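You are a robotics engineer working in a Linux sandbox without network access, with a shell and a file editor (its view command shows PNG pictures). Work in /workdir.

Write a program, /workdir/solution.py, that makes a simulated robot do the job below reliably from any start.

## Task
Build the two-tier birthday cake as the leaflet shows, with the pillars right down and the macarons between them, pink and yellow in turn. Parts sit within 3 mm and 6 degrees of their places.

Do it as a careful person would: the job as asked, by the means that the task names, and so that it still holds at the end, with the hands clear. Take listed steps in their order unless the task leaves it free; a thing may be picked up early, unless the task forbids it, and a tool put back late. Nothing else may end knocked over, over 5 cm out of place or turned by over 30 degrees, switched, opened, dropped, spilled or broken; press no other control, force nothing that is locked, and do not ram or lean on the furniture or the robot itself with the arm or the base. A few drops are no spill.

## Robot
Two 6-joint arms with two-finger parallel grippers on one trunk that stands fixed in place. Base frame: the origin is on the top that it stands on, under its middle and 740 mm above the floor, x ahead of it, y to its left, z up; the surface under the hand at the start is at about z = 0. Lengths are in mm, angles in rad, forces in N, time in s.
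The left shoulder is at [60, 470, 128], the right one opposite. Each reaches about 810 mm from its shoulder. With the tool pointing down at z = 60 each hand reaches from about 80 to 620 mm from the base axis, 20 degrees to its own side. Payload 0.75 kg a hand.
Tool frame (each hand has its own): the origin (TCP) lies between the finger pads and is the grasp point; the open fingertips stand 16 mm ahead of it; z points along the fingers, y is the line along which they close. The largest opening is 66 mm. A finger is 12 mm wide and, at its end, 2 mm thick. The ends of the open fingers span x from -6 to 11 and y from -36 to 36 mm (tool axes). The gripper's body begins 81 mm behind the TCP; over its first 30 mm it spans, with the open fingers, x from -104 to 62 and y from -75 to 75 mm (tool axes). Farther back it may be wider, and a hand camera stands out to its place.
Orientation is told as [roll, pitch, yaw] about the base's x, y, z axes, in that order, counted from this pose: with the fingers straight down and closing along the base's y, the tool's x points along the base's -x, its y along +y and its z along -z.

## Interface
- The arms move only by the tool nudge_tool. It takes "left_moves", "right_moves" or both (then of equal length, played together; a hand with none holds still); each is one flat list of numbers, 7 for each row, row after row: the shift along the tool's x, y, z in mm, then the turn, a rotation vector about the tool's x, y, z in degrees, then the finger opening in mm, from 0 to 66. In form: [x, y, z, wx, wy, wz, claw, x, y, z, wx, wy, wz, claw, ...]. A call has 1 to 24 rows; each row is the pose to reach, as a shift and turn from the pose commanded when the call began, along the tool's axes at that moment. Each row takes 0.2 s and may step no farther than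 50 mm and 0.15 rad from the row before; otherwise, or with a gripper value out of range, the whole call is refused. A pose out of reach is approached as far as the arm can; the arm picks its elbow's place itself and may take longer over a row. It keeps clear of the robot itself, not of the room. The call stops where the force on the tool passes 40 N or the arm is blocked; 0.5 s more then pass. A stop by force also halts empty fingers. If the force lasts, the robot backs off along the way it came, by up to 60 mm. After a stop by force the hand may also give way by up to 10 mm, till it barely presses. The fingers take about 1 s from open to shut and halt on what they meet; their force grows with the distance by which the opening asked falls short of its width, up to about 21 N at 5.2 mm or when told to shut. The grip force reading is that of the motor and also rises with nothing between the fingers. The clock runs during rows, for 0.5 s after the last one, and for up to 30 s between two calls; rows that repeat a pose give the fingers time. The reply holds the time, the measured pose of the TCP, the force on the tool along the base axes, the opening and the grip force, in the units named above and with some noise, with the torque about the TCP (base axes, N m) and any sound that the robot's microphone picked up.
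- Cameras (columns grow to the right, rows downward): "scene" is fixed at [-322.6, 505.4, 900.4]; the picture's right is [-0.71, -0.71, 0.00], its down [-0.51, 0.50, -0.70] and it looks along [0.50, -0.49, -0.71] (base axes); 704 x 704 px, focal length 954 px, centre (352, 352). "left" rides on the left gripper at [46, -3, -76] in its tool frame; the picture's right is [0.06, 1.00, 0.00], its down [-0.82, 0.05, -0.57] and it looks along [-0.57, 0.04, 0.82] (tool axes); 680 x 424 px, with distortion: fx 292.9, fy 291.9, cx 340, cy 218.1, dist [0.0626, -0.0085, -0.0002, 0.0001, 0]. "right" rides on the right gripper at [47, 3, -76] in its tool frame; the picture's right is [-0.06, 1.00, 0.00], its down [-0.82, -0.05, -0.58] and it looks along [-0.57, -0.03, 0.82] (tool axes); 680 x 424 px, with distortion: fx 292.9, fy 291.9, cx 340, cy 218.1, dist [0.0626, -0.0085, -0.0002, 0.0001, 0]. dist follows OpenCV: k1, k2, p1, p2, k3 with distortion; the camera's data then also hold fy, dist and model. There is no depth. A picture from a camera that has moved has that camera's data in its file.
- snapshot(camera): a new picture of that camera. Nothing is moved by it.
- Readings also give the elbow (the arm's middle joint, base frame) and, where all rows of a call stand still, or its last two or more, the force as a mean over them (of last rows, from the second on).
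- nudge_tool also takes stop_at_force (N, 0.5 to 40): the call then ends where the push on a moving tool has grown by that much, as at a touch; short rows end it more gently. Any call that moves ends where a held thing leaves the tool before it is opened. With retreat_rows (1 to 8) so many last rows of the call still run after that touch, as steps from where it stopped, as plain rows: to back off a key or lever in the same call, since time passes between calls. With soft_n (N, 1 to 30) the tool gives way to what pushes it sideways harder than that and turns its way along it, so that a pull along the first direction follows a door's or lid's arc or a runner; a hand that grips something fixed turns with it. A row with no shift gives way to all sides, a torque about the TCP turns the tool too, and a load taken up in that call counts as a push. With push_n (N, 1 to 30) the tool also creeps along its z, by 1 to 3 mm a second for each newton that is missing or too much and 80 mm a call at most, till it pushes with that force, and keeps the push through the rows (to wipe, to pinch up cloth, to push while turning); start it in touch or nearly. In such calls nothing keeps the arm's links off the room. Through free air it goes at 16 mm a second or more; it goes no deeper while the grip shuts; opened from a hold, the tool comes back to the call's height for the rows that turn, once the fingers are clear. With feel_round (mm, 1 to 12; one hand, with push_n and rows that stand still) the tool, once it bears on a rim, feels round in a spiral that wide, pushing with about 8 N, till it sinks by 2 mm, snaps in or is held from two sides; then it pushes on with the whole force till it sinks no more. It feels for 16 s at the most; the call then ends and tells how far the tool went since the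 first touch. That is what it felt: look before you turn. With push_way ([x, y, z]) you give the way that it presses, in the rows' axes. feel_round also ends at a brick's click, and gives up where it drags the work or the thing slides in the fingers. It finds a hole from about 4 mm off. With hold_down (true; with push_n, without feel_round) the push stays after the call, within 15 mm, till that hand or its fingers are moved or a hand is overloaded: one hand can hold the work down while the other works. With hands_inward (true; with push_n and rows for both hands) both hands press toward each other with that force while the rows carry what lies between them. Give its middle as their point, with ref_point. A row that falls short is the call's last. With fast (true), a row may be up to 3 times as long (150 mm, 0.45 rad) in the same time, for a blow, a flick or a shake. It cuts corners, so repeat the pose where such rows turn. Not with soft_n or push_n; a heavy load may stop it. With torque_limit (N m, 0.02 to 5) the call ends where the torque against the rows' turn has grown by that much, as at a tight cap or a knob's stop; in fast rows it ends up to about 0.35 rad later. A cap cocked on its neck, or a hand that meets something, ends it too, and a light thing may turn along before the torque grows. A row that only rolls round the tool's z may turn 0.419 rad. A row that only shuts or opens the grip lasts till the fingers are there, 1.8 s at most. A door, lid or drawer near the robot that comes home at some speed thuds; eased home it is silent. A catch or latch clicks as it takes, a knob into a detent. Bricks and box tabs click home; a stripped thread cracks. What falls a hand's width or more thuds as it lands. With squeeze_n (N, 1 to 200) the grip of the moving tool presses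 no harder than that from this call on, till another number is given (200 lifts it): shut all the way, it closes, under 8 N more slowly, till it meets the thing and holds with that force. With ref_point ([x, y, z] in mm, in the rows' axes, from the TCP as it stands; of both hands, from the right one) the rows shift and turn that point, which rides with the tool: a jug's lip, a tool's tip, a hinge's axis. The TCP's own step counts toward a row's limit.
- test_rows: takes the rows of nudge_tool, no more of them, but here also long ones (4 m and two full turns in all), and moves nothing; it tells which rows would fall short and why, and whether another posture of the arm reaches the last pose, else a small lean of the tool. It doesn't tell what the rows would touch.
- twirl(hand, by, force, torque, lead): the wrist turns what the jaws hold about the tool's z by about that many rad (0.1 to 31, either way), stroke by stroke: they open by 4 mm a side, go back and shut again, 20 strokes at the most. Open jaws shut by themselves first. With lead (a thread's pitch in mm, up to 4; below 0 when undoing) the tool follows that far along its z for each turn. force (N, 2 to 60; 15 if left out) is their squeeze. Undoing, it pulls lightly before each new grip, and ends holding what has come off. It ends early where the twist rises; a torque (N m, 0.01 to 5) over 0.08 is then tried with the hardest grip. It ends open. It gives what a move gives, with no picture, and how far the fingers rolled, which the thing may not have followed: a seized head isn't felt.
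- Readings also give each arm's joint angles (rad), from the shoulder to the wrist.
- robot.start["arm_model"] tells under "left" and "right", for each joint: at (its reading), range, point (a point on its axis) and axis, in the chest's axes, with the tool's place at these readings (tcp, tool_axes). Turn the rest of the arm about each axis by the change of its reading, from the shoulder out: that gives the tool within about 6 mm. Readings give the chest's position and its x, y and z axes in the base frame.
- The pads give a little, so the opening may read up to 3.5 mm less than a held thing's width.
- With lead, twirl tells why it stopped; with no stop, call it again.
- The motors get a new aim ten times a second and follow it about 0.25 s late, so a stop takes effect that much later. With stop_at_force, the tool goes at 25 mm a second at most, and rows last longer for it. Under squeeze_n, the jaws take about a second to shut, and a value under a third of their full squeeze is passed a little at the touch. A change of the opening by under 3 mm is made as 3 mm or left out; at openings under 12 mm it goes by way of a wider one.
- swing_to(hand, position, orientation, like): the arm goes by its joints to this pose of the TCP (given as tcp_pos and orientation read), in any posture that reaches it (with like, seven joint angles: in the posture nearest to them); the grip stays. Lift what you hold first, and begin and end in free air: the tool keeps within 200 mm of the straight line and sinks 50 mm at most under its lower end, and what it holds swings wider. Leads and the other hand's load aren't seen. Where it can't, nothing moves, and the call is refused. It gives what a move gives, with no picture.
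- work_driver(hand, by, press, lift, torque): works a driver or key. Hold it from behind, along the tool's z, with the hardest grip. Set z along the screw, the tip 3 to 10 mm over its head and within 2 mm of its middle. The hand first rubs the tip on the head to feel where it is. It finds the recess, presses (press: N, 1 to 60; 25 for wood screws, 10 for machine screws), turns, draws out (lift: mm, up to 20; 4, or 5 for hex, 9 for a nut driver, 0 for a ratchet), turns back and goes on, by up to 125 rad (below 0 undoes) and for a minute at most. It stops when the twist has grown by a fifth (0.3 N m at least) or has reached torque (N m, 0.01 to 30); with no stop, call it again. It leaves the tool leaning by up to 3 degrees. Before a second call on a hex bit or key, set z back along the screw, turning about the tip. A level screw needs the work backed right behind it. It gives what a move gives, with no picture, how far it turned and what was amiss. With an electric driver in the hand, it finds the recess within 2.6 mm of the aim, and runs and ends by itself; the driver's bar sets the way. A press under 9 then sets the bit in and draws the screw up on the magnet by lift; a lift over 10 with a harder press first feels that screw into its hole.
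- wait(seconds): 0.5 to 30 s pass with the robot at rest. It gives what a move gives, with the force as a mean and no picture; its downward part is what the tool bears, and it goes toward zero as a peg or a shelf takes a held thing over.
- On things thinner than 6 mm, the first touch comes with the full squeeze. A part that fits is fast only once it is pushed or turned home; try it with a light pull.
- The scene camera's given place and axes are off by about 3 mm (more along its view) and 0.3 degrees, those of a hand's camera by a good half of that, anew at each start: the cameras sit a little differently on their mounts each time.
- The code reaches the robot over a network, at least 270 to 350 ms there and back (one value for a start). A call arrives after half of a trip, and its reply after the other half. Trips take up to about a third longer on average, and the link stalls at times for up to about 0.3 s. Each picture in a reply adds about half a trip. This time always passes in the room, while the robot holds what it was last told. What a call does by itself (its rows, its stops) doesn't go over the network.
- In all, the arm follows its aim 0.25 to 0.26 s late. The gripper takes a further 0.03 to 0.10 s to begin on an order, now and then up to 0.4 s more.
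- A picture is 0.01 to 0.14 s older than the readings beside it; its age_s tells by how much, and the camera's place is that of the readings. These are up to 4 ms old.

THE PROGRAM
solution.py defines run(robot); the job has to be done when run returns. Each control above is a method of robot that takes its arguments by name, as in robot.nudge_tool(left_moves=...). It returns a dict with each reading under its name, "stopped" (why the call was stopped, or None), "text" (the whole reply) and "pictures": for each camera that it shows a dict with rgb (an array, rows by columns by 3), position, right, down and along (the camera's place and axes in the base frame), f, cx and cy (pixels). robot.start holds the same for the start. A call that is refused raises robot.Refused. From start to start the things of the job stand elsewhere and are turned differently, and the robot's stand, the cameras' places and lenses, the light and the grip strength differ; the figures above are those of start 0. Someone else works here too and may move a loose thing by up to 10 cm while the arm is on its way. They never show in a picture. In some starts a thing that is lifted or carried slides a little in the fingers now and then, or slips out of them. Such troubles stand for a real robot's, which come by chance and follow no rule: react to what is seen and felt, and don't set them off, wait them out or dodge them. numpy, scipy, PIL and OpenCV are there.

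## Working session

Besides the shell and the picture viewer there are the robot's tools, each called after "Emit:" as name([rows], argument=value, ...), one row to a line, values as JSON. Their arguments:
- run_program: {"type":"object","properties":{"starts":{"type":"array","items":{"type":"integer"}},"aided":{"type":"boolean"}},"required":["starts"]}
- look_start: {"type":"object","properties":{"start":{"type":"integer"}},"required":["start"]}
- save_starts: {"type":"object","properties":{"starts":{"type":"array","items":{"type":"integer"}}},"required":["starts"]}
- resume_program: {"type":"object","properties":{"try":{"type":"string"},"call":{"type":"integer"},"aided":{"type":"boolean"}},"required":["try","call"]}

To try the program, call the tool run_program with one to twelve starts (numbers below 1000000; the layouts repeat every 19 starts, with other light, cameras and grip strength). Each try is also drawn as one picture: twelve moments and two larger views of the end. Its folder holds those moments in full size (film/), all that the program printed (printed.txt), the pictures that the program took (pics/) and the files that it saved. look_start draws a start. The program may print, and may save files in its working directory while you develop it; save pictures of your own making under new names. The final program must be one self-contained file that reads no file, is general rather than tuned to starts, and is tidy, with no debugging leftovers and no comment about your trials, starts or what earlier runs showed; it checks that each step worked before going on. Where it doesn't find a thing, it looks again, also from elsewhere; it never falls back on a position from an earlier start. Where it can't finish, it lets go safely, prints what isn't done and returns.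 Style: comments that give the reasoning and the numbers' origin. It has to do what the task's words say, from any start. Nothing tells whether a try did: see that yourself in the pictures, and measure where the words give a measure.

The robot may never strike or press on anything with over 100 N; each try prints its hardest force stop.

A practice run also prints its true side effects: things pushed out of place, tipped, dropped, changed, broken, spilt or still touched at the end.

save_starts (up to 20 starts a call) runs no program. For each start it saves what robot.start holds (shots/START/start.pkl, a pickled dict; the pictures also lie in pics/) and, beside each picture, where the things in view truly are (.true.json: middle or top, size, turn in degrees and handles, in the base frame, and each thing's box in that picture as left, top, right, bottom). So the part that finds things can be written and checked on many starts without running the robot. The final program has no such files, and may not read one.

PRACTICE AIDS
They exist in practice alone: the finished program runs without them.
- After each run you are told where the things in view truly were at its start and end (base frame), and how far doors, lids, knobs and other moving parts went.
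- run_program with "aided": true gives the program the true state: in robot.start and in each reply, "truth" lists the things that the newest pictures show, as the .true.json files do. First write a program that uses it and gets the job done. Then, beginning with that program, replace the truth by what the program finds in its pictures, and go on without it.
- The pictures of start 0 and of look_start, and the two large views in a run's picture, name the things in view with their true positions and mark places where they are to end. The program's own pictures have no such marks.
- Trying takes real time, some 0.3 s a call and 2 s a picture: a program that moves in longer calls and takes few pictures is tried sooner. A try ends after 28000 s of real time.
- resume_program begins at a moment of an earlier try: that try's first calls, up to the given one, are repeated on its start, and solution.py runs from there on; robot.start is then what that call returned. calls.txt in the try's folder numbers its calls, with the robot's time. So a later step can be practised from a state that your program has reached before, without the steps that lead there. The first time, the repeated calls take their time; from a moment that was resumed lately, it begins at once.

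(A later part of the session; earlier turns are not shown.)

```bash
cd /workdir && cat src/40_things.py src/50_moves.py
```

```text
# ------------------------------------------------------------------------------------------------
# The things. Their sizes are measured on the parts; their places on the leaflet's "from above".
# ------------------------------------------------------------------------------------------------

CAKE_TOP = 70.0
PILLAR_HOLES = np.array([[40.0, 40, CAKE_TOP], [-40, 40, CAKE_TOP], [-40, -40, CAKE_TOP], [40, -40, CAKE_TOP]])
MACARON_RING = 72.0
MACARON_HEIGHT = 21.0
RISER_TOP = 50.0
PLATE_RADIUS, RIM, RIM_TOP, TIER_TOP = 72.0, 3.5, 15.5, 46.0      # the tier's frame is on the plate's underside
STAR_HOLE = np.array([0.0, 0, TIER_TOP])
CANDLE_HOLES = np.array([STAR_HOLE + 30 * heading(k * np.pi / 2) for k in range(4)])


def drum(radius, low, high):
    return slab(0, 0, low, high, radius)


def slab(half_x, half_y, low, high, rounding=0.0, seat=np.eye(4)):
    """A solid to keep clear of: its pose, and the half sides, rounding and half height of a prism."""
    return seat @ pose([0, 0, (low + high) / 2]), (half_x, half_y, rounding, (high - low) / 2)


def cuboid(half_x, half_y, low, high):
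    return np.array(list(itertools.product((-half_x, half_x), (-half_y, half_y), (low, high))), float)


class Shape:
    """What a kind of thing looks like (pieces), what it is sought by (marks) and what room it takes (solids).

    Its whereabouts, if it has any, are a place and how far from that it can be.
    """

    def __init__(self, name, pieces, solids, **measures):
        self.name, self.pieces, self.solids = name, pieces, solids
        self.marks, self.whereabouts = pieces, None
        vars(self).update(measures)


def star_points():
    """The five points of the star, whose middle is 95.3 mm up the stick; they stand 20.7 mm out."""
    corners = ((20.7, 0), (10.5, np.pi / 5), (10.5, -np.pi / 5), (0.1, np.pi))
    return [("gold", np.array([(radius * np.sin(way + offset), side, 95.3 + radius * np.cos(way + offset))
                               for side in (-3.3, 3.3) for radius, offset in corners]))
            for way in np.arange(5) * 2 * np.pi / 5]


CAKE = Shape("large cake",
             [("blue", turned([(11, 94.8), (64, 95.0), (68.2, 93.3), (CAKE_TOP, 89.0)], 72))]
             + [("sponge", ring(7.5, CAKE_TOP, 24, hole)) for hole in PILLAR_HOLES],
             [drum(96, 0, CAKE_TOP), drum(118, 0, 12)], spin=90)
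RISER = Shape("riser", [], [drum(39, 0, RISER_TOP)])

# Of the parts: each is the same again after a turn of `spin` degrees about its z. It goes `spike`
# deep into its seat, and is `width` thick where it is gripped.
TIER = Shape("top tier",
             [("white", turned([(0, PLATE_RADIUS), (RIM_TOP, PLATE_RADIUS)], 48)),
              ("white", turned([(RIM_TOP, 46.6), (42, 46.6), (TIER_TOP, 42.6)], 36)),
              ("floor", ring(PLATE_RADIUS - RIM, RIM_TOP, 48))]
             + [("sponge", ring(4.6, TIER_TOP, 16, hole)) for hole in (*CANDLE_HOLES, STAR_HOLE)]
             + [("gold", turned([(4.2, 5), (5.7, 3)], 16, hole)) for hole in PILLAR_HOLES],
             [drum(46.6, 0, TIER_TOP), drum(PLATE_RADIUS, -8, RIM_TOP)],
             spin=90, spike=8.0, width=RIM_TOP, long=TIER_TOP)
TIER.marks = TIER.pieces[1:2] + TIER.pieces[3:]       # the plate's floor is as grey as the work top
SHELLS = [(MACARON_HEIGHT / 2 + side * height, radius) for side in (-1, 1) for height, radius in ((5.2, 17.8), (8.8, 15.6), (10.5, 11))]
MACARONS = {colour: Shape(colour + " macaron", [(colour, turned(SHELLS, 24))],
                          [drum(18, 0, MACARON_HEIGHT)], spin=15, spike=0.0, width=35.6, long=MACARON_HEIGHT)
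            for colour in ("pink", "yellow")}

# A rod's frame is at its tip, z along it; it may be gripped at the heights `holds`. Lying down, its
# axis is at the heights `lying` at both ends.
PILLAR = Shape("pillar",
               [("white", turned([(58, 7.9), (107, 7.9), (110, 5.3)], 20)),
                ("white", turned([(0, 3.4), (6, 6.15), (58, 6.15)], 20))],
               [drum(8, 58, 110), drum(6.1, 0, 58)],
               spin=15, spike=58.0, width=16.0, long=110.0, holds=(78.0, 92.0), lying=(8.0, 8.0))
CANDLE = Shape("candle",
               [("red", turned([(32, 4.6), (70.3, 4.6), (75.3, 1.2)], 16)), ("white", turned([(22, 7.1), (32, 7.1)], 16)),
                ("white", turned([(-0.6, 1), (5, 2.9), (22, 2.9)], 12))],
               [drum(4.5, 31, 81), drum(7, 22, 32), drum(2.8, 0, 22)],
               spin=15, spike=22.0, width=9.0, long=81.0, holds=(43.0, 55.0, 67.0), lying=(8.8, 3.9))
STAR = Shape("star",
             [("gold", turned([(0, 1), (5, 2.8), (22, 2.8)], 12)), ("gold", turned([(22, 7), (33, 7)], 16)),
              ("gold", turned([(33, 3.4), (85, 3.4)], 12))] + star_points(),
             [slab(20, 4, 96, 106), slab(13, 4, 78, 116), drum(3.4, 33, 85), drum(7, 22, 33), drum(2.8, 0, 22)],
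             spin=180, spike=22.0, width=7.0, long=116.0, holds=(46.0, 55.0, 64.0, 98.0), lying=(8.0, 3.8))
RODS = (PILLAR, CANDLE, STAR)

# The rods stand 4 mm above the work top, in the `slots` along their block.
PILLAR_BLOCK = Shape("pillar block", [("wood", cuboid(90, 25, 0, 36))], [slab(90, 25, 0, 36)],
                     spin=180, rod=PILLAR, slots=(-67.5, -22.5, 22.5, 67.5))
CANDLE_BLOCK = Shape("candle block", [("wood", cuboid(100, 25, 0, 26))], [slab(100, 25, 0, 26)],
                     spin=180, rod=CANDLE, slots=(-80.0, -40.0, 40.0, 80.0))
BLOCKS = (CANDLE_BLOCK, PILLAR_BLOCK)
ROD_FOOT = 4.0

# The leaflet's frame is at the middle of its lower edge, x into it; its face leans back.
LEAFLET_FACE = pose((0, 0, 0), turn([0, np.radians(25), 0]))
LEAFLET = Shape("leaflet", [("white", apply(LEAFLET_FACE, cuboid(0.5, 210, 0, 297)))],
                [slab(50, 210, -50, 297, seat=LEAFLET_FACE @ pose([50, 0, 0]))],
                marks=[("white", cuboid(12, 210, 0, 8) + [12, 0, 0])], whereabouts=([520, 0, 0], 300), spin=360)

# What is fixed: the robot's feet, its trunk, which leans back from its foot, and the kitchen's left
# wall, which may stand as near as just behind the left foot, where a folded arm's elbow would go.
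FIXTURES = Shape("fixtures", [], [slab(0, 0, 0, 85, 105, pose([60, side * 470, 0])) for side in (-1, 1)]
                 + [drum(55, 0, 50), slab(0, 0, 0, 800, 24, pose((0, 0, 0), turn([0, -0.2, 0]))),
                    slab(900, 100, 0, 1000, seat=pose([0, 700, 0]))])

# A finger's sections: z, from and to in x, and from and to in y counted from half the opening.
FINGER = np.array([[16.6, -1.15, 8.55, -0.3, 1.7], [-19.4, -15.9, 15.8, 4.0, 17.2]])
FINGER_ROOT = np.array([[-19.4, -15.9, 15.8, 4.0, 17.2], [-40, -24.5, 24.5, 6.5, 29], [-68, -24.5, 28, 8, 30]])
FINGER_ROOM = np.array([[16.6, -2, 9, 0, 2], [0, -8.5, 15, 0, 9.5], [-20, -16, 25, 1, 17.5], [-40, -24, 34, 3, 27],
                        [-80, -22, 26, 5, 28]])
PAD = np.array([3.6, 0.0, 9.0])      # the middle of the fingers' solid ends, where they hold best

# The rest of a hand as balls (x, y, z, radius): its rail, its two cameras and its body.
HAND_BALLS = np.array([(x, y, -90, 18) for x in (-7, 10) for y in np.linspace(-60, 60, 8)]
                      + [(50, 0, -84, 15), (-80, -12, -116, 36), (-80, 12, -116, 36), (-45, 0, -140, 26)]
                      + [(0, 0, z, 36) for z in (-130, -165, -200)], float)


def finger_corners(sections, opening, side):
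    return np.array([(x, side * (opening / 2 + y), section[0])
                     for section in sections for x in section[1:3] for y in section[3:5]])


def finger_balls():
    """Balls of 1 mm on the skin of one shut finger, closer together near its end."""
    balls = []
    for z in (16, 12, 8, 4, 0, -5, -10, -16, -23, -31, -40, -50, -62, -75):
        low_x, high_x, low_y, high_y = (np.interp(-z, -FINGER_ROOM[:, 0], column) for column in FINGER_ROOM.T[1:])
        apart = 4.5 if z > -12 else 8.0
        xs = np.linspace(low_x + 1, high_x - 1, int((high_x - low_x) / apart) + 2)
        ys = np.linspace(low_y + 1, high_y - 1, int((high_y - low_y) / apart) + 2)
        balls += [(x, y, z, 1.0) for x in xs for y in ys if x in (xs[0], xs[-1]) or y in (ys[0], ys[-1])]
    return np.array(balls)


FINGER_BALLS = finger_balls()


def hand_balls(opening):
    finger = FINGER_BALLS + [0, opening / 2, 0, 0]
    return np.vstack([finger, finger * [1, -1, 1, 1], HAND_BALLS])


def arm_bodies(arm, own):
    """The corners of convex bodies that make up the arm, or in its own pictures just the fingers."""
    tool, points, _ = arm.truly(arm.angles)
    bodies = [apply(tool, finger_corners(sections, arm.gap, side))
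              for sections in (FINGER, FINGER_ROOT) for side in (-1, 1)]
    if not own:
        cube = cuboid(1, 1, -1, 1)
        bodies += [apply(tool, ball[:3] + cube * ball[3]) for ball in HAND_BALLS]
        bodies += [np.vstack([points[j] + 35 * cube, points[k] + 35 * cube]) for j, k in ((1, 2), (2, 4))]
    return bodies


def thing_balls(shape):
    """A carried thing as balls, in its own frame."""
    balls = []
    for seat, (half_x, half_y, rounding, half_height) in shape.solids:
        radius = min(rounding + half_y, 10)
        heights = np.linspace(-1, 1, int(half_height / radius) + 2) * max(half_height - radius, 0)
        spots = ring(rounding - radius, 0, 24) if rounding > radius else np.outer([-1, 0, 1], [max(half_x - radius, 0), 0, 0])
        balls += [(*apply(seat, spot + UP * height), radius) for spot in np.unique(spots, axis=0) for height in heights]
    return np.array(balls)


def moved(frame, balls):
    return np.c_[apply(frame, balls[:, :3]), balls[:, 3]]


def apart(one, other):
    """The clearance between two sets of balls."""
    return (cdist(one[:, :3], other[:, :3]) - one[:, 3:] - other[:, 3]).min()


def arm_balls(arm, angles, opening, load=None):
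    """The whole arm as balls in the base frame; `load` is balls that ride with the tool."""
    tool, points, _ = arm.calibrated(angles)
    links = np.vstack([np.linspace(points[1], points[2], 8)[4:], np.linspace(points[2], points[4], 8)[1:]])
    hand = hand_balls(opening) if load is None else np.vstack([hand_balls(opening), load])
    return np.vstack([moved(tool, hand), np.c_[links, np.full(len(links), 36.0)]])


class Room:
    """The work top, these things and some loose balls, to measure clearance against."""

    def __init__(self, things, balls=None):
        solids = [(thing.drawn() @ seat, sizes) for thing in things for seat, sizes in thing.shape.solids]
        self.backs = np.linalg.inv([frame for frame, _ in solids])
        self.sizes = np.array([sizes for _, sizes in solids])
        self.owners = [thing for thing in things for _ in thing.shape.solids]
        self.balls = balls

    def distances(self, points, solids=slice(None)):
        """From each of these solids to each point; below zero the point is in it."""
        backs = self.backs[solids]
        local = np.abs(points @ backs[:, :3, :3].transpose(0, 2, 1) + backs[:, None, :3, 3])
        half_x, half_y, rounding, half_height = self.sizes[solids].T[..., None]
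        across = outside(local[..., 0] - half_x, local[..., 1] - half_y) - rounding
        return outside(across, local[..., 2] - half_height)

    def gaps(self, balls):
        """For each ball, the free way to the nearest thing, or to the work top."""
        gaps = np.minimum(self.distances(balls[:, :3]).min(axis=0), balls[:, 2])
        if self.balls is not None:
            gaps = np.minimum(gaps, (cdist(balls[:, :3], self.balls[:, :3]) - self.balls[:, 3]).min(axis=1))
        return gaps - balls[:, 3]

    def gap(self, balls):
        return self.gaps(balls).min()

    def in_sight(self, eye, points, owner=None):
        """Which points an eye sees, by walking along each line of sight as far as is surely free."""
        lengths = np.linalg.norm(eye - points, axis=1)
        ways, seen = np.full(len(points), 0.5), np.ones(len(points), bool)
        # A thing's outline grazes its own solids. Only the first of them hides it, when entered by 2 mm.
        slack = np.array([99.0 * (thing is owner) for thing in self.owners])[:, None]
        slack[slack.argmax()] = min(slack.max(), 2.0)
        for _ in range(22):
            free = (self.distances(points + (eye - points) * np.minimum(ways / lengths, 1)[:, None]) + slack).min(axis=0)
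            seen &= free > -0.8
            ways += np.maximum(free, 2.5)
        return seen


def outside(a, b):
    """The signed distance from the quarter plane where both are below zero."""
    return np.hypot(np.maximum(a, 0), np.maximum(b, 0)) + np.minimum(np.maximum(a, b), 0)


# ------------------------------------------------------------------------------------------------
# Getting about and looking, among the things that are known
# ------------------------------------------------------------------------------------------------

TRAVEL_GAP = 22.0         # fast moves cut corners by up to a centimetre
SIGHT_PIXEL = (340, 125)  # a spot of a hand's picture that the open fingers leave a wide field around


class Trouble(Exception):
    """A step did not work out; the message says how."""


def aimed(arm, target, distance, yaw, lean, pixel=SIGHT_PIXEL):
    """The tool's pose from which its camera has the target at this distance and pixel."""
    axes = tool_axes(yaw, lean)
    ray = unit([(pixel[0] - 340) / 292, (pixel[1] - 218) / 292, 1])
    return pose(target - axes @ apply(arm.camera, ray * distance), axes)


def backed(tool, way):
    return tool @ pose([0, 0, -way])


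def lifts(arm, angles):
    """A posture, and ever higher ones: straight up from it, or raised by the shoulder."""
    higher = [posture for rise in (60, 140, 260) for posture in (
        arm.solve(shifted(arm.truly(angles)[0], UP * rise), angles), angles - np.eye(6)[1] * rise / 450)]
    return [angles] + [posture for posture in higher if arm.at_ease(posture, 0.0)]


def coarse(balls):
    """Fewer and larger balls that still hold a hand's fingers."""
    fine = balls[:, 3] < 2
    return np.vstack([balls[fine][::7] + [0, 0, 0, 5], balls[~fine]])


def behind(eye, targets, balls):
    """Which targets are hidden by balls, these being taken a little larger to close the gaps between them."""
    ways = targets - eye
    parts = np.clip((balls[:, :3] - eye) @ ways.T / np.sum(ways ** 2, axis=1), 0, 1)
    return (np.linalg.norm(eye + parts[..., None] * ways - balls[:, None, :3], axis=2) < balls[:, 3:] + 2.5).any(axis=0)


class Scene(Body):
    """The arms among the things."""

    def __init__(self, robot):
        super().__init__(robot)
        self.things = [Thing(FIXTURES, np.eye(4))]

    def room(self, without=(), balls=None):
        """What stands about; what a hand holds counts as part of that arm."""
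        return Room([thing for thing in self.things if thing not in without and thing.holder not in self.arms], balls)

    def balls(self, arm, angles=None):
        load = moved(arm.held.local, thing_balls(arm.held.shape)) if arm.held else None
        return arm_balls(arm, arm.angles if angles is None else angles, max(arm.gap, arm.opening), load)

    def gap(self, arm, angles, room):
        """An arm's clearance in a posture; 8 mm from itself are as good as the full gap from the room."""
        return min(room.gap(self.balls(arm, angles)), arm.own_gap(angles) + TRAVEL_GAP - 8)

    def rest_posture(self, arm):
        """High on the arm's own side, out of the other's way."""
        side = np.sign(arm.shoulder[1])
        return arm.posture(pose([265, side * 385, 290], tool_axes(-side * 0.4, 0.15)))

    def way_out(self, arm, angles, room):
        """Postures along up to three straight lines that lead from a tight spot into the open.

        They go up or back along the fingers, and sideways only where that gains nothing.
        """
        way, gap = [angles], self.gap(arm, angles, room)
        least = min(gap, 6) - 1.5
        aside = [(unit(heading(k * np.pi / 4) + UP * slope), 0.6) for slope in (0.6, 0) for k in range(8)]
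        for _ in range(3):
            tool, found = arm.truly(way[-1])[0], (0.3, (way, gap))
            for direction, worth in [(UP, 1), (unit(UP - tool[:3, 2]), 1), (-tool[:3, 2], 1)] + aside:
                longer, free = way, gap
                for distance in range(12, 140, 12):
                    if least < free < TRAVEL_GAP + 3 and found[0] < (TRAVEL_GAP + 3 - gap) * worth - distance / 150:
                        goal = shifted(tool, direction * distance)
                        longer = longer + [arm.solve(goal, longer[-1])]
                        at_ease = span(arm.truly(longer[-1])[0], goal) < 1 and arm.at_ease(longer[-1], 0.0)
                        free = self.gap(arm, longer[-1], room) if at_ease else least
                        gain = min(free, TRAVEL_GAP + 3) - gap
                        found = best([found, (gain * worth - distance / 150, (longer, free))])
            if found[1][0] is way:
                break
            way, gap = found[1]
        return way

    def route(self, arm, goal, room):
        """Legs that lead to the goal clear of the room: slowly out, across, and slowly in.

        The way across is straight in the joints, or rises at its ends.
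        """
        leaving, arriving = self.way_out(arm, arm.angles, room), self.way_out(arm, goal, room)[::-1]
        start, end = leaving[-1], arriving[0]
        gaps = [self.gap(arm, angles, room) for angles in (start, end)]
        ups, downs = lifts(arm, start), lifts(arm, end)
        pairs = sorted(itertools.product(range(len(ups)), range(len(downs))), key=sum)
        for detour, (first, last) in itertools.product(([], [self.rest_posture(arm)]), pairs):
            way = [start, ups[first], *detour, downs[last], end]
            postures = arm.paced(way, 16.0)
            # Near both ends the way cannot be freer than the ends themselves are.
            steps = np.arange(len(postures))
            needs = np.minimum(TRAVEL_GAP - 2.5, np.minimum(0.7 * gaps[0] + steps, 0.7 * gaps[1] + steps[::-1]) - 1)
            if all(self.gap(arm, postures[k], room) >= needs[k] for k in np.argsort(steps % 4, kind="stable")):
                return [leg for leg in ((leaving, 15.0), (way, 40.0), (arriving, 12.0)) if len(leg[0]) > 1]
        return None

    def travel(self, arm, goal, priority=True):
        """Takes an arm to a pose or a posture. With priority it sends the other to rest if that is in the way."""
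        arm.bias = np.zeros(6)
        if goal.ndim == 2:
            tool, seed = goal, arm.posture(goal)
            goal = arm.solve(tool, self.rest_posture(arm) if seed is None else seed)
            if span(arm.truly(goal)[0], tool) > 3 or not arm.at_ease(goal, 0.0):
                raise Trouble(f"the {arm.side} arm does not reach there")
        other, there = self.other(arm), self.balls(arm, goal)
        for _ in range(2):
            room = self.room(balls=coarse(self.balls(other)))
            legs = self.route(arm, goal, room) if room.gap(there) > min(self.room().gap(there) - 1, 12) else None
            if legs is not None or not priority:
                break
            self.rest(other, priority=False)
        if legs is None or arm.keeps_level:
            raise Trouble(f"the {arm.side} arm has no free way")
        if not self.follow(arm, legs):
            raise Trouble(f"the {arm.side} arm was held up on its way")

    def try_travel(self, arm, goal, priority=True):
        try:
            self.travel(arm, goal, priority)
        except Trouble as trouble:
            dbg('   (no travel)', trouble)
            return False
        return True

    def rest(self, arm, priority=True):
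        if np.abs(arm.angles - self.rest_posture(arm)).max() > 0.1 and not arm.keeps_level:
            self.travel(arm, self.rest_posture(arm), priority)

    def post(self, arm, targets, liking, distances, busy=()):
        """Takes an arm to where it sees most of the targets, as well liked by `liking(line of sight)` as can be.

        `busy` is the postures that the other arm will take meanwhile; the first is the one for the
        pictures. Returns whether there was such a place.
        """
        targets, other = np.atleast_2d(targets), self.other(arm)
        taken = [arm_balls(other, angles, max(other.gap, other.opening)) for angles in (*busy, other.angles)]
        room, middle, choices = self.room(balls=coarse(np.vstack(taken)) if busy else None), targets.mean(axis=0), []
        for distance, yaw, lean in itertools.product(distances, np.radians(range(-180, 180, 15)), np.arange(7) * 0.2):
            tool = aimed(arm, middle, distance, yaw, lean)
            angles, eye = arm.posture(tool), apply(tool, arm.camera[:3, 3])
            seen = 0 if angles is None else np.mean(room.in_sight(eye, targets) & ~behind(eye, targets, taken[0]))
            if seen > 0.3:
                effort = 0.15 * np.abs(angles - arm.angles).max() + 0.004 * distance + 0.2 * abs(angles[3])
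                choices.append((effort - 3 * min(seen, 0.8) - liking(unit(middle - eye)), angles))
        posts = (angles for _, angles in sorted(choices, key=lambda choice: choice[0])
                 if self.gap(arm, angles, room) > TRAVEL_GAP + 6)
        return any(self.try_travel(arm, angles, not busy) for angles in itertools.islice(posts, 0, 12, 3))

    def match(self, views, things, reaches, also=()):
        """Fits things to views, leaving out what is hidden, and the holes that have a rod in them."""
        for thing in things:
            rods = [other.local[:2, 3] for other in self.things if other.holder is thing and other.local[2, 3] < 30]
            thing.pieces = [(kind, corners) for kind, corners in thing.shape.pieces
                            if kind != "sponge" or all(length(corners.mean(axis=0)[:2] - rod) > 6 for rod in rods)]
        return fit(views, things, reaches, also, Room(list(dict.fromkeys(self.things + things))))

    def measure(self, views, things, reaches=(12, 7, 4, 2)):
        """Fits things to views from where the arms are. These keep what the views tell about them."""
        tally = self.match(views, things, reaches)
        for view in views:
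            view.arm.bias = view.error.value.copy()
        return tally
```

```bash
cd /workdir && cat src/55_grips.py src/60_find.py
```

```text
# ------------------------------------------------------------------------------------------------
# Choosing how to hold a part. A grip is the tool's pose in the part's frame.
# ------------------------------------------------------------------------------------------------

HOVER = 14.0          # a part stays this far over its seat's rim while its pose is measured
STAND_OFF = 45.0      # the fingers come in, and go out, along their own line for this way
LOOK_OFF = 100.0      # from this far back they pass over anything that may have been put there
PLAY = 10.0           # how much wider than a part the fingers open next to other things
RIM_IN_HAND = np.array([PAD[0], 0, -2.4])      # 19 mm deep: the upper finger ends 4.6 mm from the cake
OPEN_FOR_PLATE, OFF_THE_PLATE = 27.0, 26.0
ENOUGH_GAP = 10.0     # more clearance than this earns a grip nothing more


def pinch(point, axes):
    return pose(point - axes @ PAD, axes)


def rod_grips(shape):
    """Where the fingers meet nothing but the stretch of the rod that they hold."""
    room = Room([Thing(shape, pose(1000 * UP))])
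    grips = [pinch(UP * height, tool_axes(np.radians(spin), np.radians(lean)))
             for height in shape.holds for spin in ((0, 90, 81, 99, 72, 108) if shape is STAR else (0,))
             for lean in (-90, -75, -60, -45, 0, 15, 30, 45, 58, 67, 75, 82, 90, 105)]
    return [grip for grip in grips if room.gap(moved(shifted(grip, 1000 * UP), hand_balls(shape.width + 4))) > 1.2]


def lowest_finger(tool):
    return min(apply(tool, finger_corners(FINGER_ROOM[:1], 20, side))[:, 2].min() for side in (-1, 1))


def macaron_grips():
    """The fingers' ends at the lower shell, 5 mm up, so that they stay off the cake."""
    grips = [pinch(UP * 12, tool_axes(0, np.radians(lean))) for lean in (-20, 0, 15, 30, 42)]
    return [backed(grip, (5 - lowest_finger(grip)) / -grip[2, 2]) for grip in grips]


def plate_grips():
    """From the side, between two sockets: one finger under the plate, the other on its rim.

    The tier is soft. Pinching the upright rim would bear its weight on a lever of a few mm and crush
    it; this way the lever is the depth of the grip, and the fingers press with about 7 N.
    """
    grips = []
    for way, roll in itertools.product(np.radians((0, -15, 15)), (1, -1)):
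        ahead = heading(way)
        axes = np.transpose([roll * np.cross(UP, ahead), roll * UP, ahead])
        grips.append(pose(UP * RIM_TOP / 2 - ahead * (PLATE_RADIUS - RIM / 2) - axes @ RIM_IN_HAND, axes))
    return grips


def lifting(level):
    """The tool's poses that take the plate off its ring, for the level pose that would hold it there.

    Held level, the hand's rail would be in the work top. So it starts dipped, and comes level as it
    rises; the rim rolls 2 mm deeper into the fingers meanwhile. The fingers shut 1.5 mm above the
    rim's middle, so that the lower one meets the plate first and the upper one cannot tip it.
    """
    rim, across = apply(level, RIM_IN_HAND), np.cross(UP, level[:3, 2])
    tools = []
    for rise, dip in ((0, 20), (6, 17), (12, 13), (18, 9), (26, 5), (40, 0)):
        axes = turn(across * np.radians(dip)) @ level[:3, :3]
        tools.append(pose(rim + UP * (rise + 1.5) - axes @ (RIM_IN_HAND + [0, 0, 1.75]), axes))
    return tools


def level_way(start, goal):
    """Corners that lead up, across and down."""
    height = max(start[2, 3], goal[2, 3]) + 12
    return [shifted(tool, UP * (height - tool[2, 3])) for tool in (start, goal)] + [goal]


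def grips_of(shape):
    return rod_grips(shape) if shape in RODS else plate_grips() if shape is TIER else macaron_grips()


def spun(shape, frame):
    """The frames in which the part is the same as in this one."""
    return [frame @ pose(axes=about_z(spin)) for spin in np.radians(range(0, 360, shape.spin))]


def nearest(frames, frame):
    return max(frames, key=lambda other: np.trace(other[:3, :3].T @ frame[:3, :3]))


def is_lying(frame):
    return frame[2, 2] < 0.5


def firmness(shape, grip):
    """A part is steered best when it is held low, and seen by the hand's camera at a small lean."""
    lean = np.arctan2(-grip[2, 0], -grip[2, 2])
    if shape in RODS:
        return -1.5 * abs(lean - 0.5) - 0.02 * (apply(grip, PAD)[2] - shape.spike)
    return -2 * abs(lean - 0.1)


def ease(arm, room, stations):
    """How well an arm fits at (tool pose, opening) stations: their least clearance, less its strain.

    It counts as a strain too if the hand's camera cannot see what is between the fingers at the first of them.
    """
    postures = []
    for tool, _ in stations:
        postures.append(arm.posture(tool))
        if postures[-1] is None or np.abs(postures[-1] - postures[-2:][0]).max() > 1.0:
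            return -np.inf
    gap = ENOUGH_GAP
    for angles, (_, opening) in zip(postures, stations):
        gap = min(gap, room.gap(arm_balls(arm, angles, opening)))
        if gap < 1.0:
            return -np.inf
    # Small moves come out coarse near the straight wrist, and with the wrist rolled far round.
    strain = 6 * max(0.0, 0.7 - min(angles[4] for angles in postures)) + 0.5 * abs(postures[0][3]) + 0.2 * abs(postures[0][5])
    strain += 0.35 * max(0.0, 8 - min(arm.own_gap(angles) for angles in postures))
    tool, opening = stations[0]
    between_fingers = apply(tool, PAD + np.outer(np.linspace(-0.4, 0.4, 5), [0, opening, 0]))
    strain += 6 * np.mean(~room.in_sight(apply(tool, arm.camera[:3, 3]), between_fingers))
    # What has gone wrong from one side is rather tried from another, some 20 degrees off at least.
    return gap - strain - 4 * sum(any(span(tool, spot) < 100 for tool, _ in stations) for spot in arm.shunned)


def taking(thing, grip):
    """The tool's pose for a grip, drawn back where the fingers would go into what the part lies on."""
    tool, level = thing.frame() @ grip, CAKE_TOP * (getattr(thing.holder, "shape", None) is CAKE)
    return backed(tool, max(0.0, level + 0.5 - lowest_finger(tool)) / max(-tool[2, 2], 0.3))


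def raised(tool):
    """Fingers that are meant to come near to what a part lies on are judged higher up."""
    return shifted(tool, 7 * UP)


def best_pick(arm, room, thing, grip):
    """The ease and the tool's pose of the best way round to take a part with this grip."""
    shape, choices = thing.shape, []
    for frame in spun(shape, np.eye(4)):
        tool, wide = taking(thing, frame @ grip), shape.width + PLAY
        stations = [(backed(tool, way), wide) for way in np.linspace(0, LOOK_OFF, 5)[1:]]
        if is_lying(thing.frame()):
            if abs(tool[2, 1]) < 0.34 and tool[2, 2] < -0.6:
                choices.append((ease(arm, room, [(raised(tool), wide)] + stations) + 4 * tool[2, 2] ** 2 - 8 * abs(tool[2, 1]) - 4, tool))
        else:
            stations = [(tool if shape.spike else raised(tool), wide), (shifted(tool, UP * (shape.spike + 20)), shape.width)] + stations
            choices.append((ease(arm, room, stations), tool))
    return best(choices)


def best_setting(arm, room, shape, seat, grip):
    """The ease and the part's pose of the best way round to set it down with this grip."""
    choices = []
    for frame in spun(shape, seat):
        tool, rise, wide = frame @ grip, shape.spike + HOVER, shape.width + PLAY
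        stations = [(tool if shape.spike else raised(tool), wide), (shifted(tool, UP * rise), shape.width + 2),
                    (backed(tool, STAND_OFF), wide), (backed(tool, STAND_OFF / 2), wide),
                    (shifted(tool, UP * (rise + 7) / 2), shape.width + 2)]
        choices.append((ease(arm, room, stations), frame))
    return best(choices)


def best_carrying(arm, room, frame, seat):
    """The ease and the grip with which an arm best takes the tier from this pose to its seat."""
    choices = []
    for grip in plate_grips():
        for start in spun(TIER, frame):
            lift, end = lifting(start @ grip), nearest(spun(TIER, seat), start) @ grip
            high, over, _ = level_way(lift[-1], shifted(end, UP * (TIER.spike + HOVER)))
            tools = [backed(lift[0], LOOK_OFF), lift[0], lift[-1], *(between(high, over, k / 4) for k in range(5)),
                     end, backed(end, OFF_THE_PLATE)]
            score = ease(arm, room, [(tool, OPEN_FOR_PLATE) for tool in tools]) - 4 * abs(grip[1, 2])
            choices.append((score, inverse(frame) @ start @ grip))
    return best(choices)


# ------------------------------------------------------------------------------------------------
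# Finding things. The pictures are cast onto levels above the work top: a thing shows where its
# colour, from all sides, fills its footprint and not the surroundings. Its outline then confirms it.
# ------------------------------------------------------------------------------------------------

CELL = 3.0
CELLS = np.stack(np.meshgrid(np.arange(-90, 780, CELL), np.arange(-660, 661, CELL), [0.0], indexing="ij"), -1)[:, :, 0]
SURROUND = 12.0


def chart(views, kind, height):
    """How much each cell of a level looks like a kind of thing, on average over the views that show it."""
    total, count = 0, 0
    for view in views:
        pixels = view.project(CELLS + UP * height)
        seen = view.shows(pixels)
        total, count = total + seen * likeness(kind, view.sample(pixels)), count + seen
    return (total / np.maximum(count, 1.5)).astype(np.float32)


def stencil(bodies):
    """Weights around the origin: together one on the bodies' footprint, and minus one around it."""
    middle = int((max(np.abs(corners[:, :2]).max() for corners in bodies) + 2 * SURROUND) / CELL)
    inside = np.zeros((2 * middle + 1,) * 2, np.uint8)
    for corners in bodies:
        cv2.fillConvexPoly(inside, cv2.convexHull(np.int32((corners[:, 1::-1] / CELL + middle) * 16)), 1, shift=4)
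    away = cv2.distanceTransform(1 - inside, cv2.DIST_L2, 3) * CELL
    around = (away > CELL) & (away <= CELL + SURROUND)
    return np.float32(inside / inside.sum() - around / around.sum())


def candidates(views, pieces, spin, near=None):
    """The poses on the work top in which these pieces show best, the best first.

    The pieces are the same again after `spin` degrees; `near` is a place and how far from it to look.
    """
    groups = {}
    for kind, corners in pieces:
        groups.setdefault(kind, []).append(corners)
    charts = {kind: chart(views, kind, np.vstack(bodies)[:, 2].mean()) for kind, bodies in groups.items()}
    yaws = np.radians(np.arange(-spin / 2, spin / 2, 7.5))
    scores = np.array([sum(cv2.filter2D(charts[kind], -1, stencil([corners @ about_z(yaw).T for corners in bodies]),
                                        borderType=cv2.BORDER_REPLICATE) for kind, bodies in groups.items()) for yaw in yaws])
    score, poses = scores.max(axis=0) / len(groups), []
    if near:
        score[np.linalg.norm((CELLS - near[0])[..., :2], axis=2) > near[1]] = 0
    top = score.max()
    while len(poses) < 6 and score.max() > max(0.05, 0.4 * top):
        cell = np.unravel_index(score.argmax(), score.shape)
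        poses.append(pose(CELLS[cell], about_z(yaws[scores[:, cell[0], cell[1]].argmax()])))
        dbg('   cand', CELLS[cell][:2], round(float(np.degrees(bearing(poses[-1][:3, 0])))), '%.2f' % score[cell])
        score[np.linalg.norm(CELLS - CELLS[cell], axis=2) < 20] = 0
    return poses


# A hand's outlooks on its own side: x, y, yaw (degrees) and lean. They are above anything that may
# stand on the work top, and each spot of it lies in at least three of the ten pictures.
OUTLOOKS = ((100, 250, 0, 0.0), (300, 220, -15, 0.05), (330, 150, -165, 0.05), (250, 230, -90, 0.1), (260, 460, -90, 0.1))
OUTLOOK_HEIGHT = 315.0
# Of a thing's outline some 80 % is found where it truly is, and under a third where it is not.
BORNE_OUT, SURELY = 0.42, 0.72
NOWHERE = pose([5000, 0, 0])


def on_top(thing, shift, spin=0.0):
    """Doubts where a thing stands, but not how high or how upright."""
    return thing.doubt([shift, shift, 0, 0, 0, spin])


def resting(shape):
    """The pose in which a loose thing rests on a level, over the origin."""
    if shape in RODS:
        tip, end = shape.lying
        return pose([-shape.long / 2, 0, tip], turn([0, np.pi / 2 + (tip - end) / shape.long, 0]) @ about_z(np.pi / 2))
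    return pose(UP * RISER_TOP * (shape is TIER))


class Finder(Scene):
    """Keeps the stock of things. Those that are known to be somewhere are in `things` too."""

    def __init__(self, robot):
        super().__init__(robot)
        self.cake, self.tier, self.riser = (Thing(shape, NOWHERE) for shape in (CAKE, TIER, RISER))
        self.stock = [self.cake, Thing(LEAFLET, NOWHERE), self.tier]
        for shape in BLOCKS:
            block = Thing(shape, NOWHERE)
            self.stock += [block] + [Thing(shape.rod, NOWHERE @ pose([slot, 0, ROD_FOOT]), block) for slot in shape.slots]
        self.stock += [Thing(shape, NOWHERE) for shape in (STAR, *MACARONS.values(), *MACARONS.values())]
        self.surveys = 0

    def riders(self, base):
        return [thing for thing in self.stock if thing.holder is base]

    def survey(self):
        """Pictures of the whole work top; each survey takes them from somewhat other places."""
        views = []
        shift, twist = 30 * heading(2.4 * self.surveys) * min(self.surveys, 1), 15 * np.sin(2.0 * self.surveys)
        self.surveys += 1
        for arm in self.arms:
            side = np.sign(arm.shoulder[1])
            for x, y, yaw, lean in OUTLOOKS:
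                axes = tool_axes(side * np.radians(yaw + twist), lean)
                if self.try_travel(arm, pose(shift + [x, side * y, OUTLOOK_HEIGHT], axes)):
                    views.append(self.look(arm))
            self.rest(arm)
        return views

    def test(self, views, thing, shift, reaches):
        """Fits a thing and what rides on it, whatever earlier tests did to the views. Returns how well they agree."""
        group = [thing] + [rider for rider in self.riders(thing) if rider in self.things or thing not in self.things]
        for view in views:
            view.error.value[:] = 0
        on_top(thing, shift, 0.01 * shift * (thing.shape.spin > 15 or is_lying(thing.frame())))
        tally = self.match(views, group, reaches)
        # What is known and hidden is taken to be still there.
        scores = [agreement(tally, member, BORNE_OUT * (member in self.things)) for member in group]
        dbg('      test', thing.shape.name, thing.place, '%.0f' % np.degrees(bearing(thing.frame()[:3, 0])), np.round(scores, 2))
        return (scores[0] + np.mean(scores)) / 2

    def sightings(self, views, thing):
        """Where a thing may be: on the work top, or a small part on the large cake. Poses and holders."""
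        shape, rest = thing.shape, resting(thing.shape)
        marks = shape.marks + [(rod.pieces[0][0], apply(rod.local, rod.pieces[0][1]))
                               for rod in self.riders(thing) if shape in BLOCKS]
        places = [(None, rest, shape.whereabouts)]
        if shape in RODS or shape in MACARONS.values():
            places.append((self.cake, shifted(rest, UP * CAKE_TOP), (self.cake.place, 96)))
        for base, rest, near in places:
            others = [other for other in self.things if other is not base and thing not in other.holders]
            pieces = [(kind, apply(rest, corners)) for kind, corners in marks]
            for frame in candidates([view.without(others) for view in views], pieces, 360 if shape in RODS else shape.spin, near):
                yield frame @ rest, base

    def take_stock(self, views):
        """Checks that each thing is where it was, and seeks it if that is in doubt."""
        for thing in self.stock:
            if thing.holder is not None and thing.holder not in self.things:
                continue        # it is in a hand, or will be found with its holder
            found, before = NONE, thing.frame()
            if thing in self.things or thing.holder:
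                # A part in its seat is far more likely there than anywhere else, and was measured better from near.
                score = self.test(views, thing, 3, (8, 4, 2)) + 0.25 * (thing.holder is not None)
                found = (score, (before if thing.holder else thing.frame(), thing.holder))
            self.things = [other for other in self.things if other is not thing]
            squash = thing.error.value[6]
            for frame, base in self.sightings(views, thing) if found[0] < SURELY else ():
                thing.put(frame, base)
                score = self.test(views, thing, 8, (16, 8, 4, 2))
                # Of the turns that look alike, it keeps the one nearest to what it had.
                found = best([found, (score, (nearest(spun(thing.shape, thing.frame()), before), base))])
                if found[0] >= SURELY:
                    break
            if found[0] > BORNE_OUT:
                thing.put(*found[1], squash)
                self.things.append(thing)
            else:
                dbg('   LOST', thing.shape.name, found[0])
                thing.put(NOWHERE)
        if self.tier in self.things and self.tier.holder is None:
            self.riser.put(shifted(self.tier.frame(), -UP * RISER_TOP))
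            self.things = list(dict.fromkeys(self.things + [self.riser]))

    def learn_fingers(self, view):
        """The fingers' ends are in each picture; they tell how the camera sits against them."""
        arm, view = view.arm, view.without([])
        view.blocked[:] = 0
        ends = Shape("fingers", [("black", finger_corners(FINGER, view.gap, side)) for side in (-1, 1)], [])
        fingers = Thing(ends, arm.tool, arm).doubt([0.3, 0.05, 0.3, 0, 0, 0], arm.tool[:3, :3])
        fit([view], [fingers], (10, 6, 3, 2), [arm.calibration])

    def balance(self, arm, views):
        """Most of what a survey sees in front of the robot is the grey work top."""
        cells = CELLS[50:190:4, 90:350:4]
        colours = [view.sample(view.project(cells), np.float32(view.raw))[view.shows(view.project(cells))] for view in views]
        arm.gain = 128 / np.median(np.vstack(colours), axis=0)
        for view in views:
            view.balance(arm.gain)

    def circle(self, target, slants, distances):
        """Views of a point by both arms, at these (swing, tilt) from each shoulder's way to it and from above."""
        views = []
        for arm, (swing, tilt) in itertools.product(self.arms, slants):
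            self.rest(self.other(arm))
            wanted = heading(bearing(target - arm.shoulder) + swing) * np.sin(tilt) - UP * np.cos(tilt)
            if self.post(arm, target, lambda sight: 12 * sight @ wanted, distances):
                views.append(self.look(arm))
        return views

    def get_bearings(self):
        """Finds the things, and with them how far the arms truly are from their readings.

        At first the pictures are off by centimetres, and only the large blue cake cannot be mistaken.
        """
        views = self.survey()
        for arm in self.arms:
            own = [view for view in views if view.arm is arm]
            if not own:
                raise Trouble(f"the {arm.side} hand cannot look around")
            arm.calibration = Unknown(USUAL_CALIBRATION, CALIBRATION_SPREAD)
            self.balance(arm, own)
            self.learn_fingers(own[0])
        calibrations = [arm.calibration for arm in self.arms]
        beliefs = [calibration.cov for calibration in calibrations]
        glaze = Shape("glaze", CAKE.pieces[:1], [])
        blue = [on_top(Thing(glaze, frame), 20) for frame in candidates(views, glaze.pieces, 7)[:1]]
        if not blue or agreement(fit(views, blue, (36, 24, 14, 8, 5, 3), calibrations), *blue) < BORNE_OUT:
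            raise Trouble("the large cake is not to be seen")
        self.take_stock(views)
        if self.cake not in self.things:
            raise Trouble("the large cake is not to be seen")
        slants = (0, 0.8), (-1.2, 0.6), (1.2, 0.6), (0, 0.3), (0.6, 0.5), (-0.6, 1.0)
        views += self.circle(self.cake.place + UP * (CAKE_TOP + 5), slants, (230, 280))
        for calibration, cov in zip(calibrations, beliefs):
            calibration.cov = cov
        things = [thing for thing in self.things if thing.pieces and thing.shape is not LEAFLET]
        for thing in things:
            on_top(thing, *((0.5,) if thing.holder else (10, 0.1 * (thing.shape.spin > 15))))
        self.match(views, things, (16, 10, 6, 4, 2), calibrations)
        dbg('bearings', record(self, views, things), np.sqrt(np.mean([v.error.value ** 2 for v in views], 0)) * [1, 1, 1, 57, 57, 57])
        self.take_stock(views)
```

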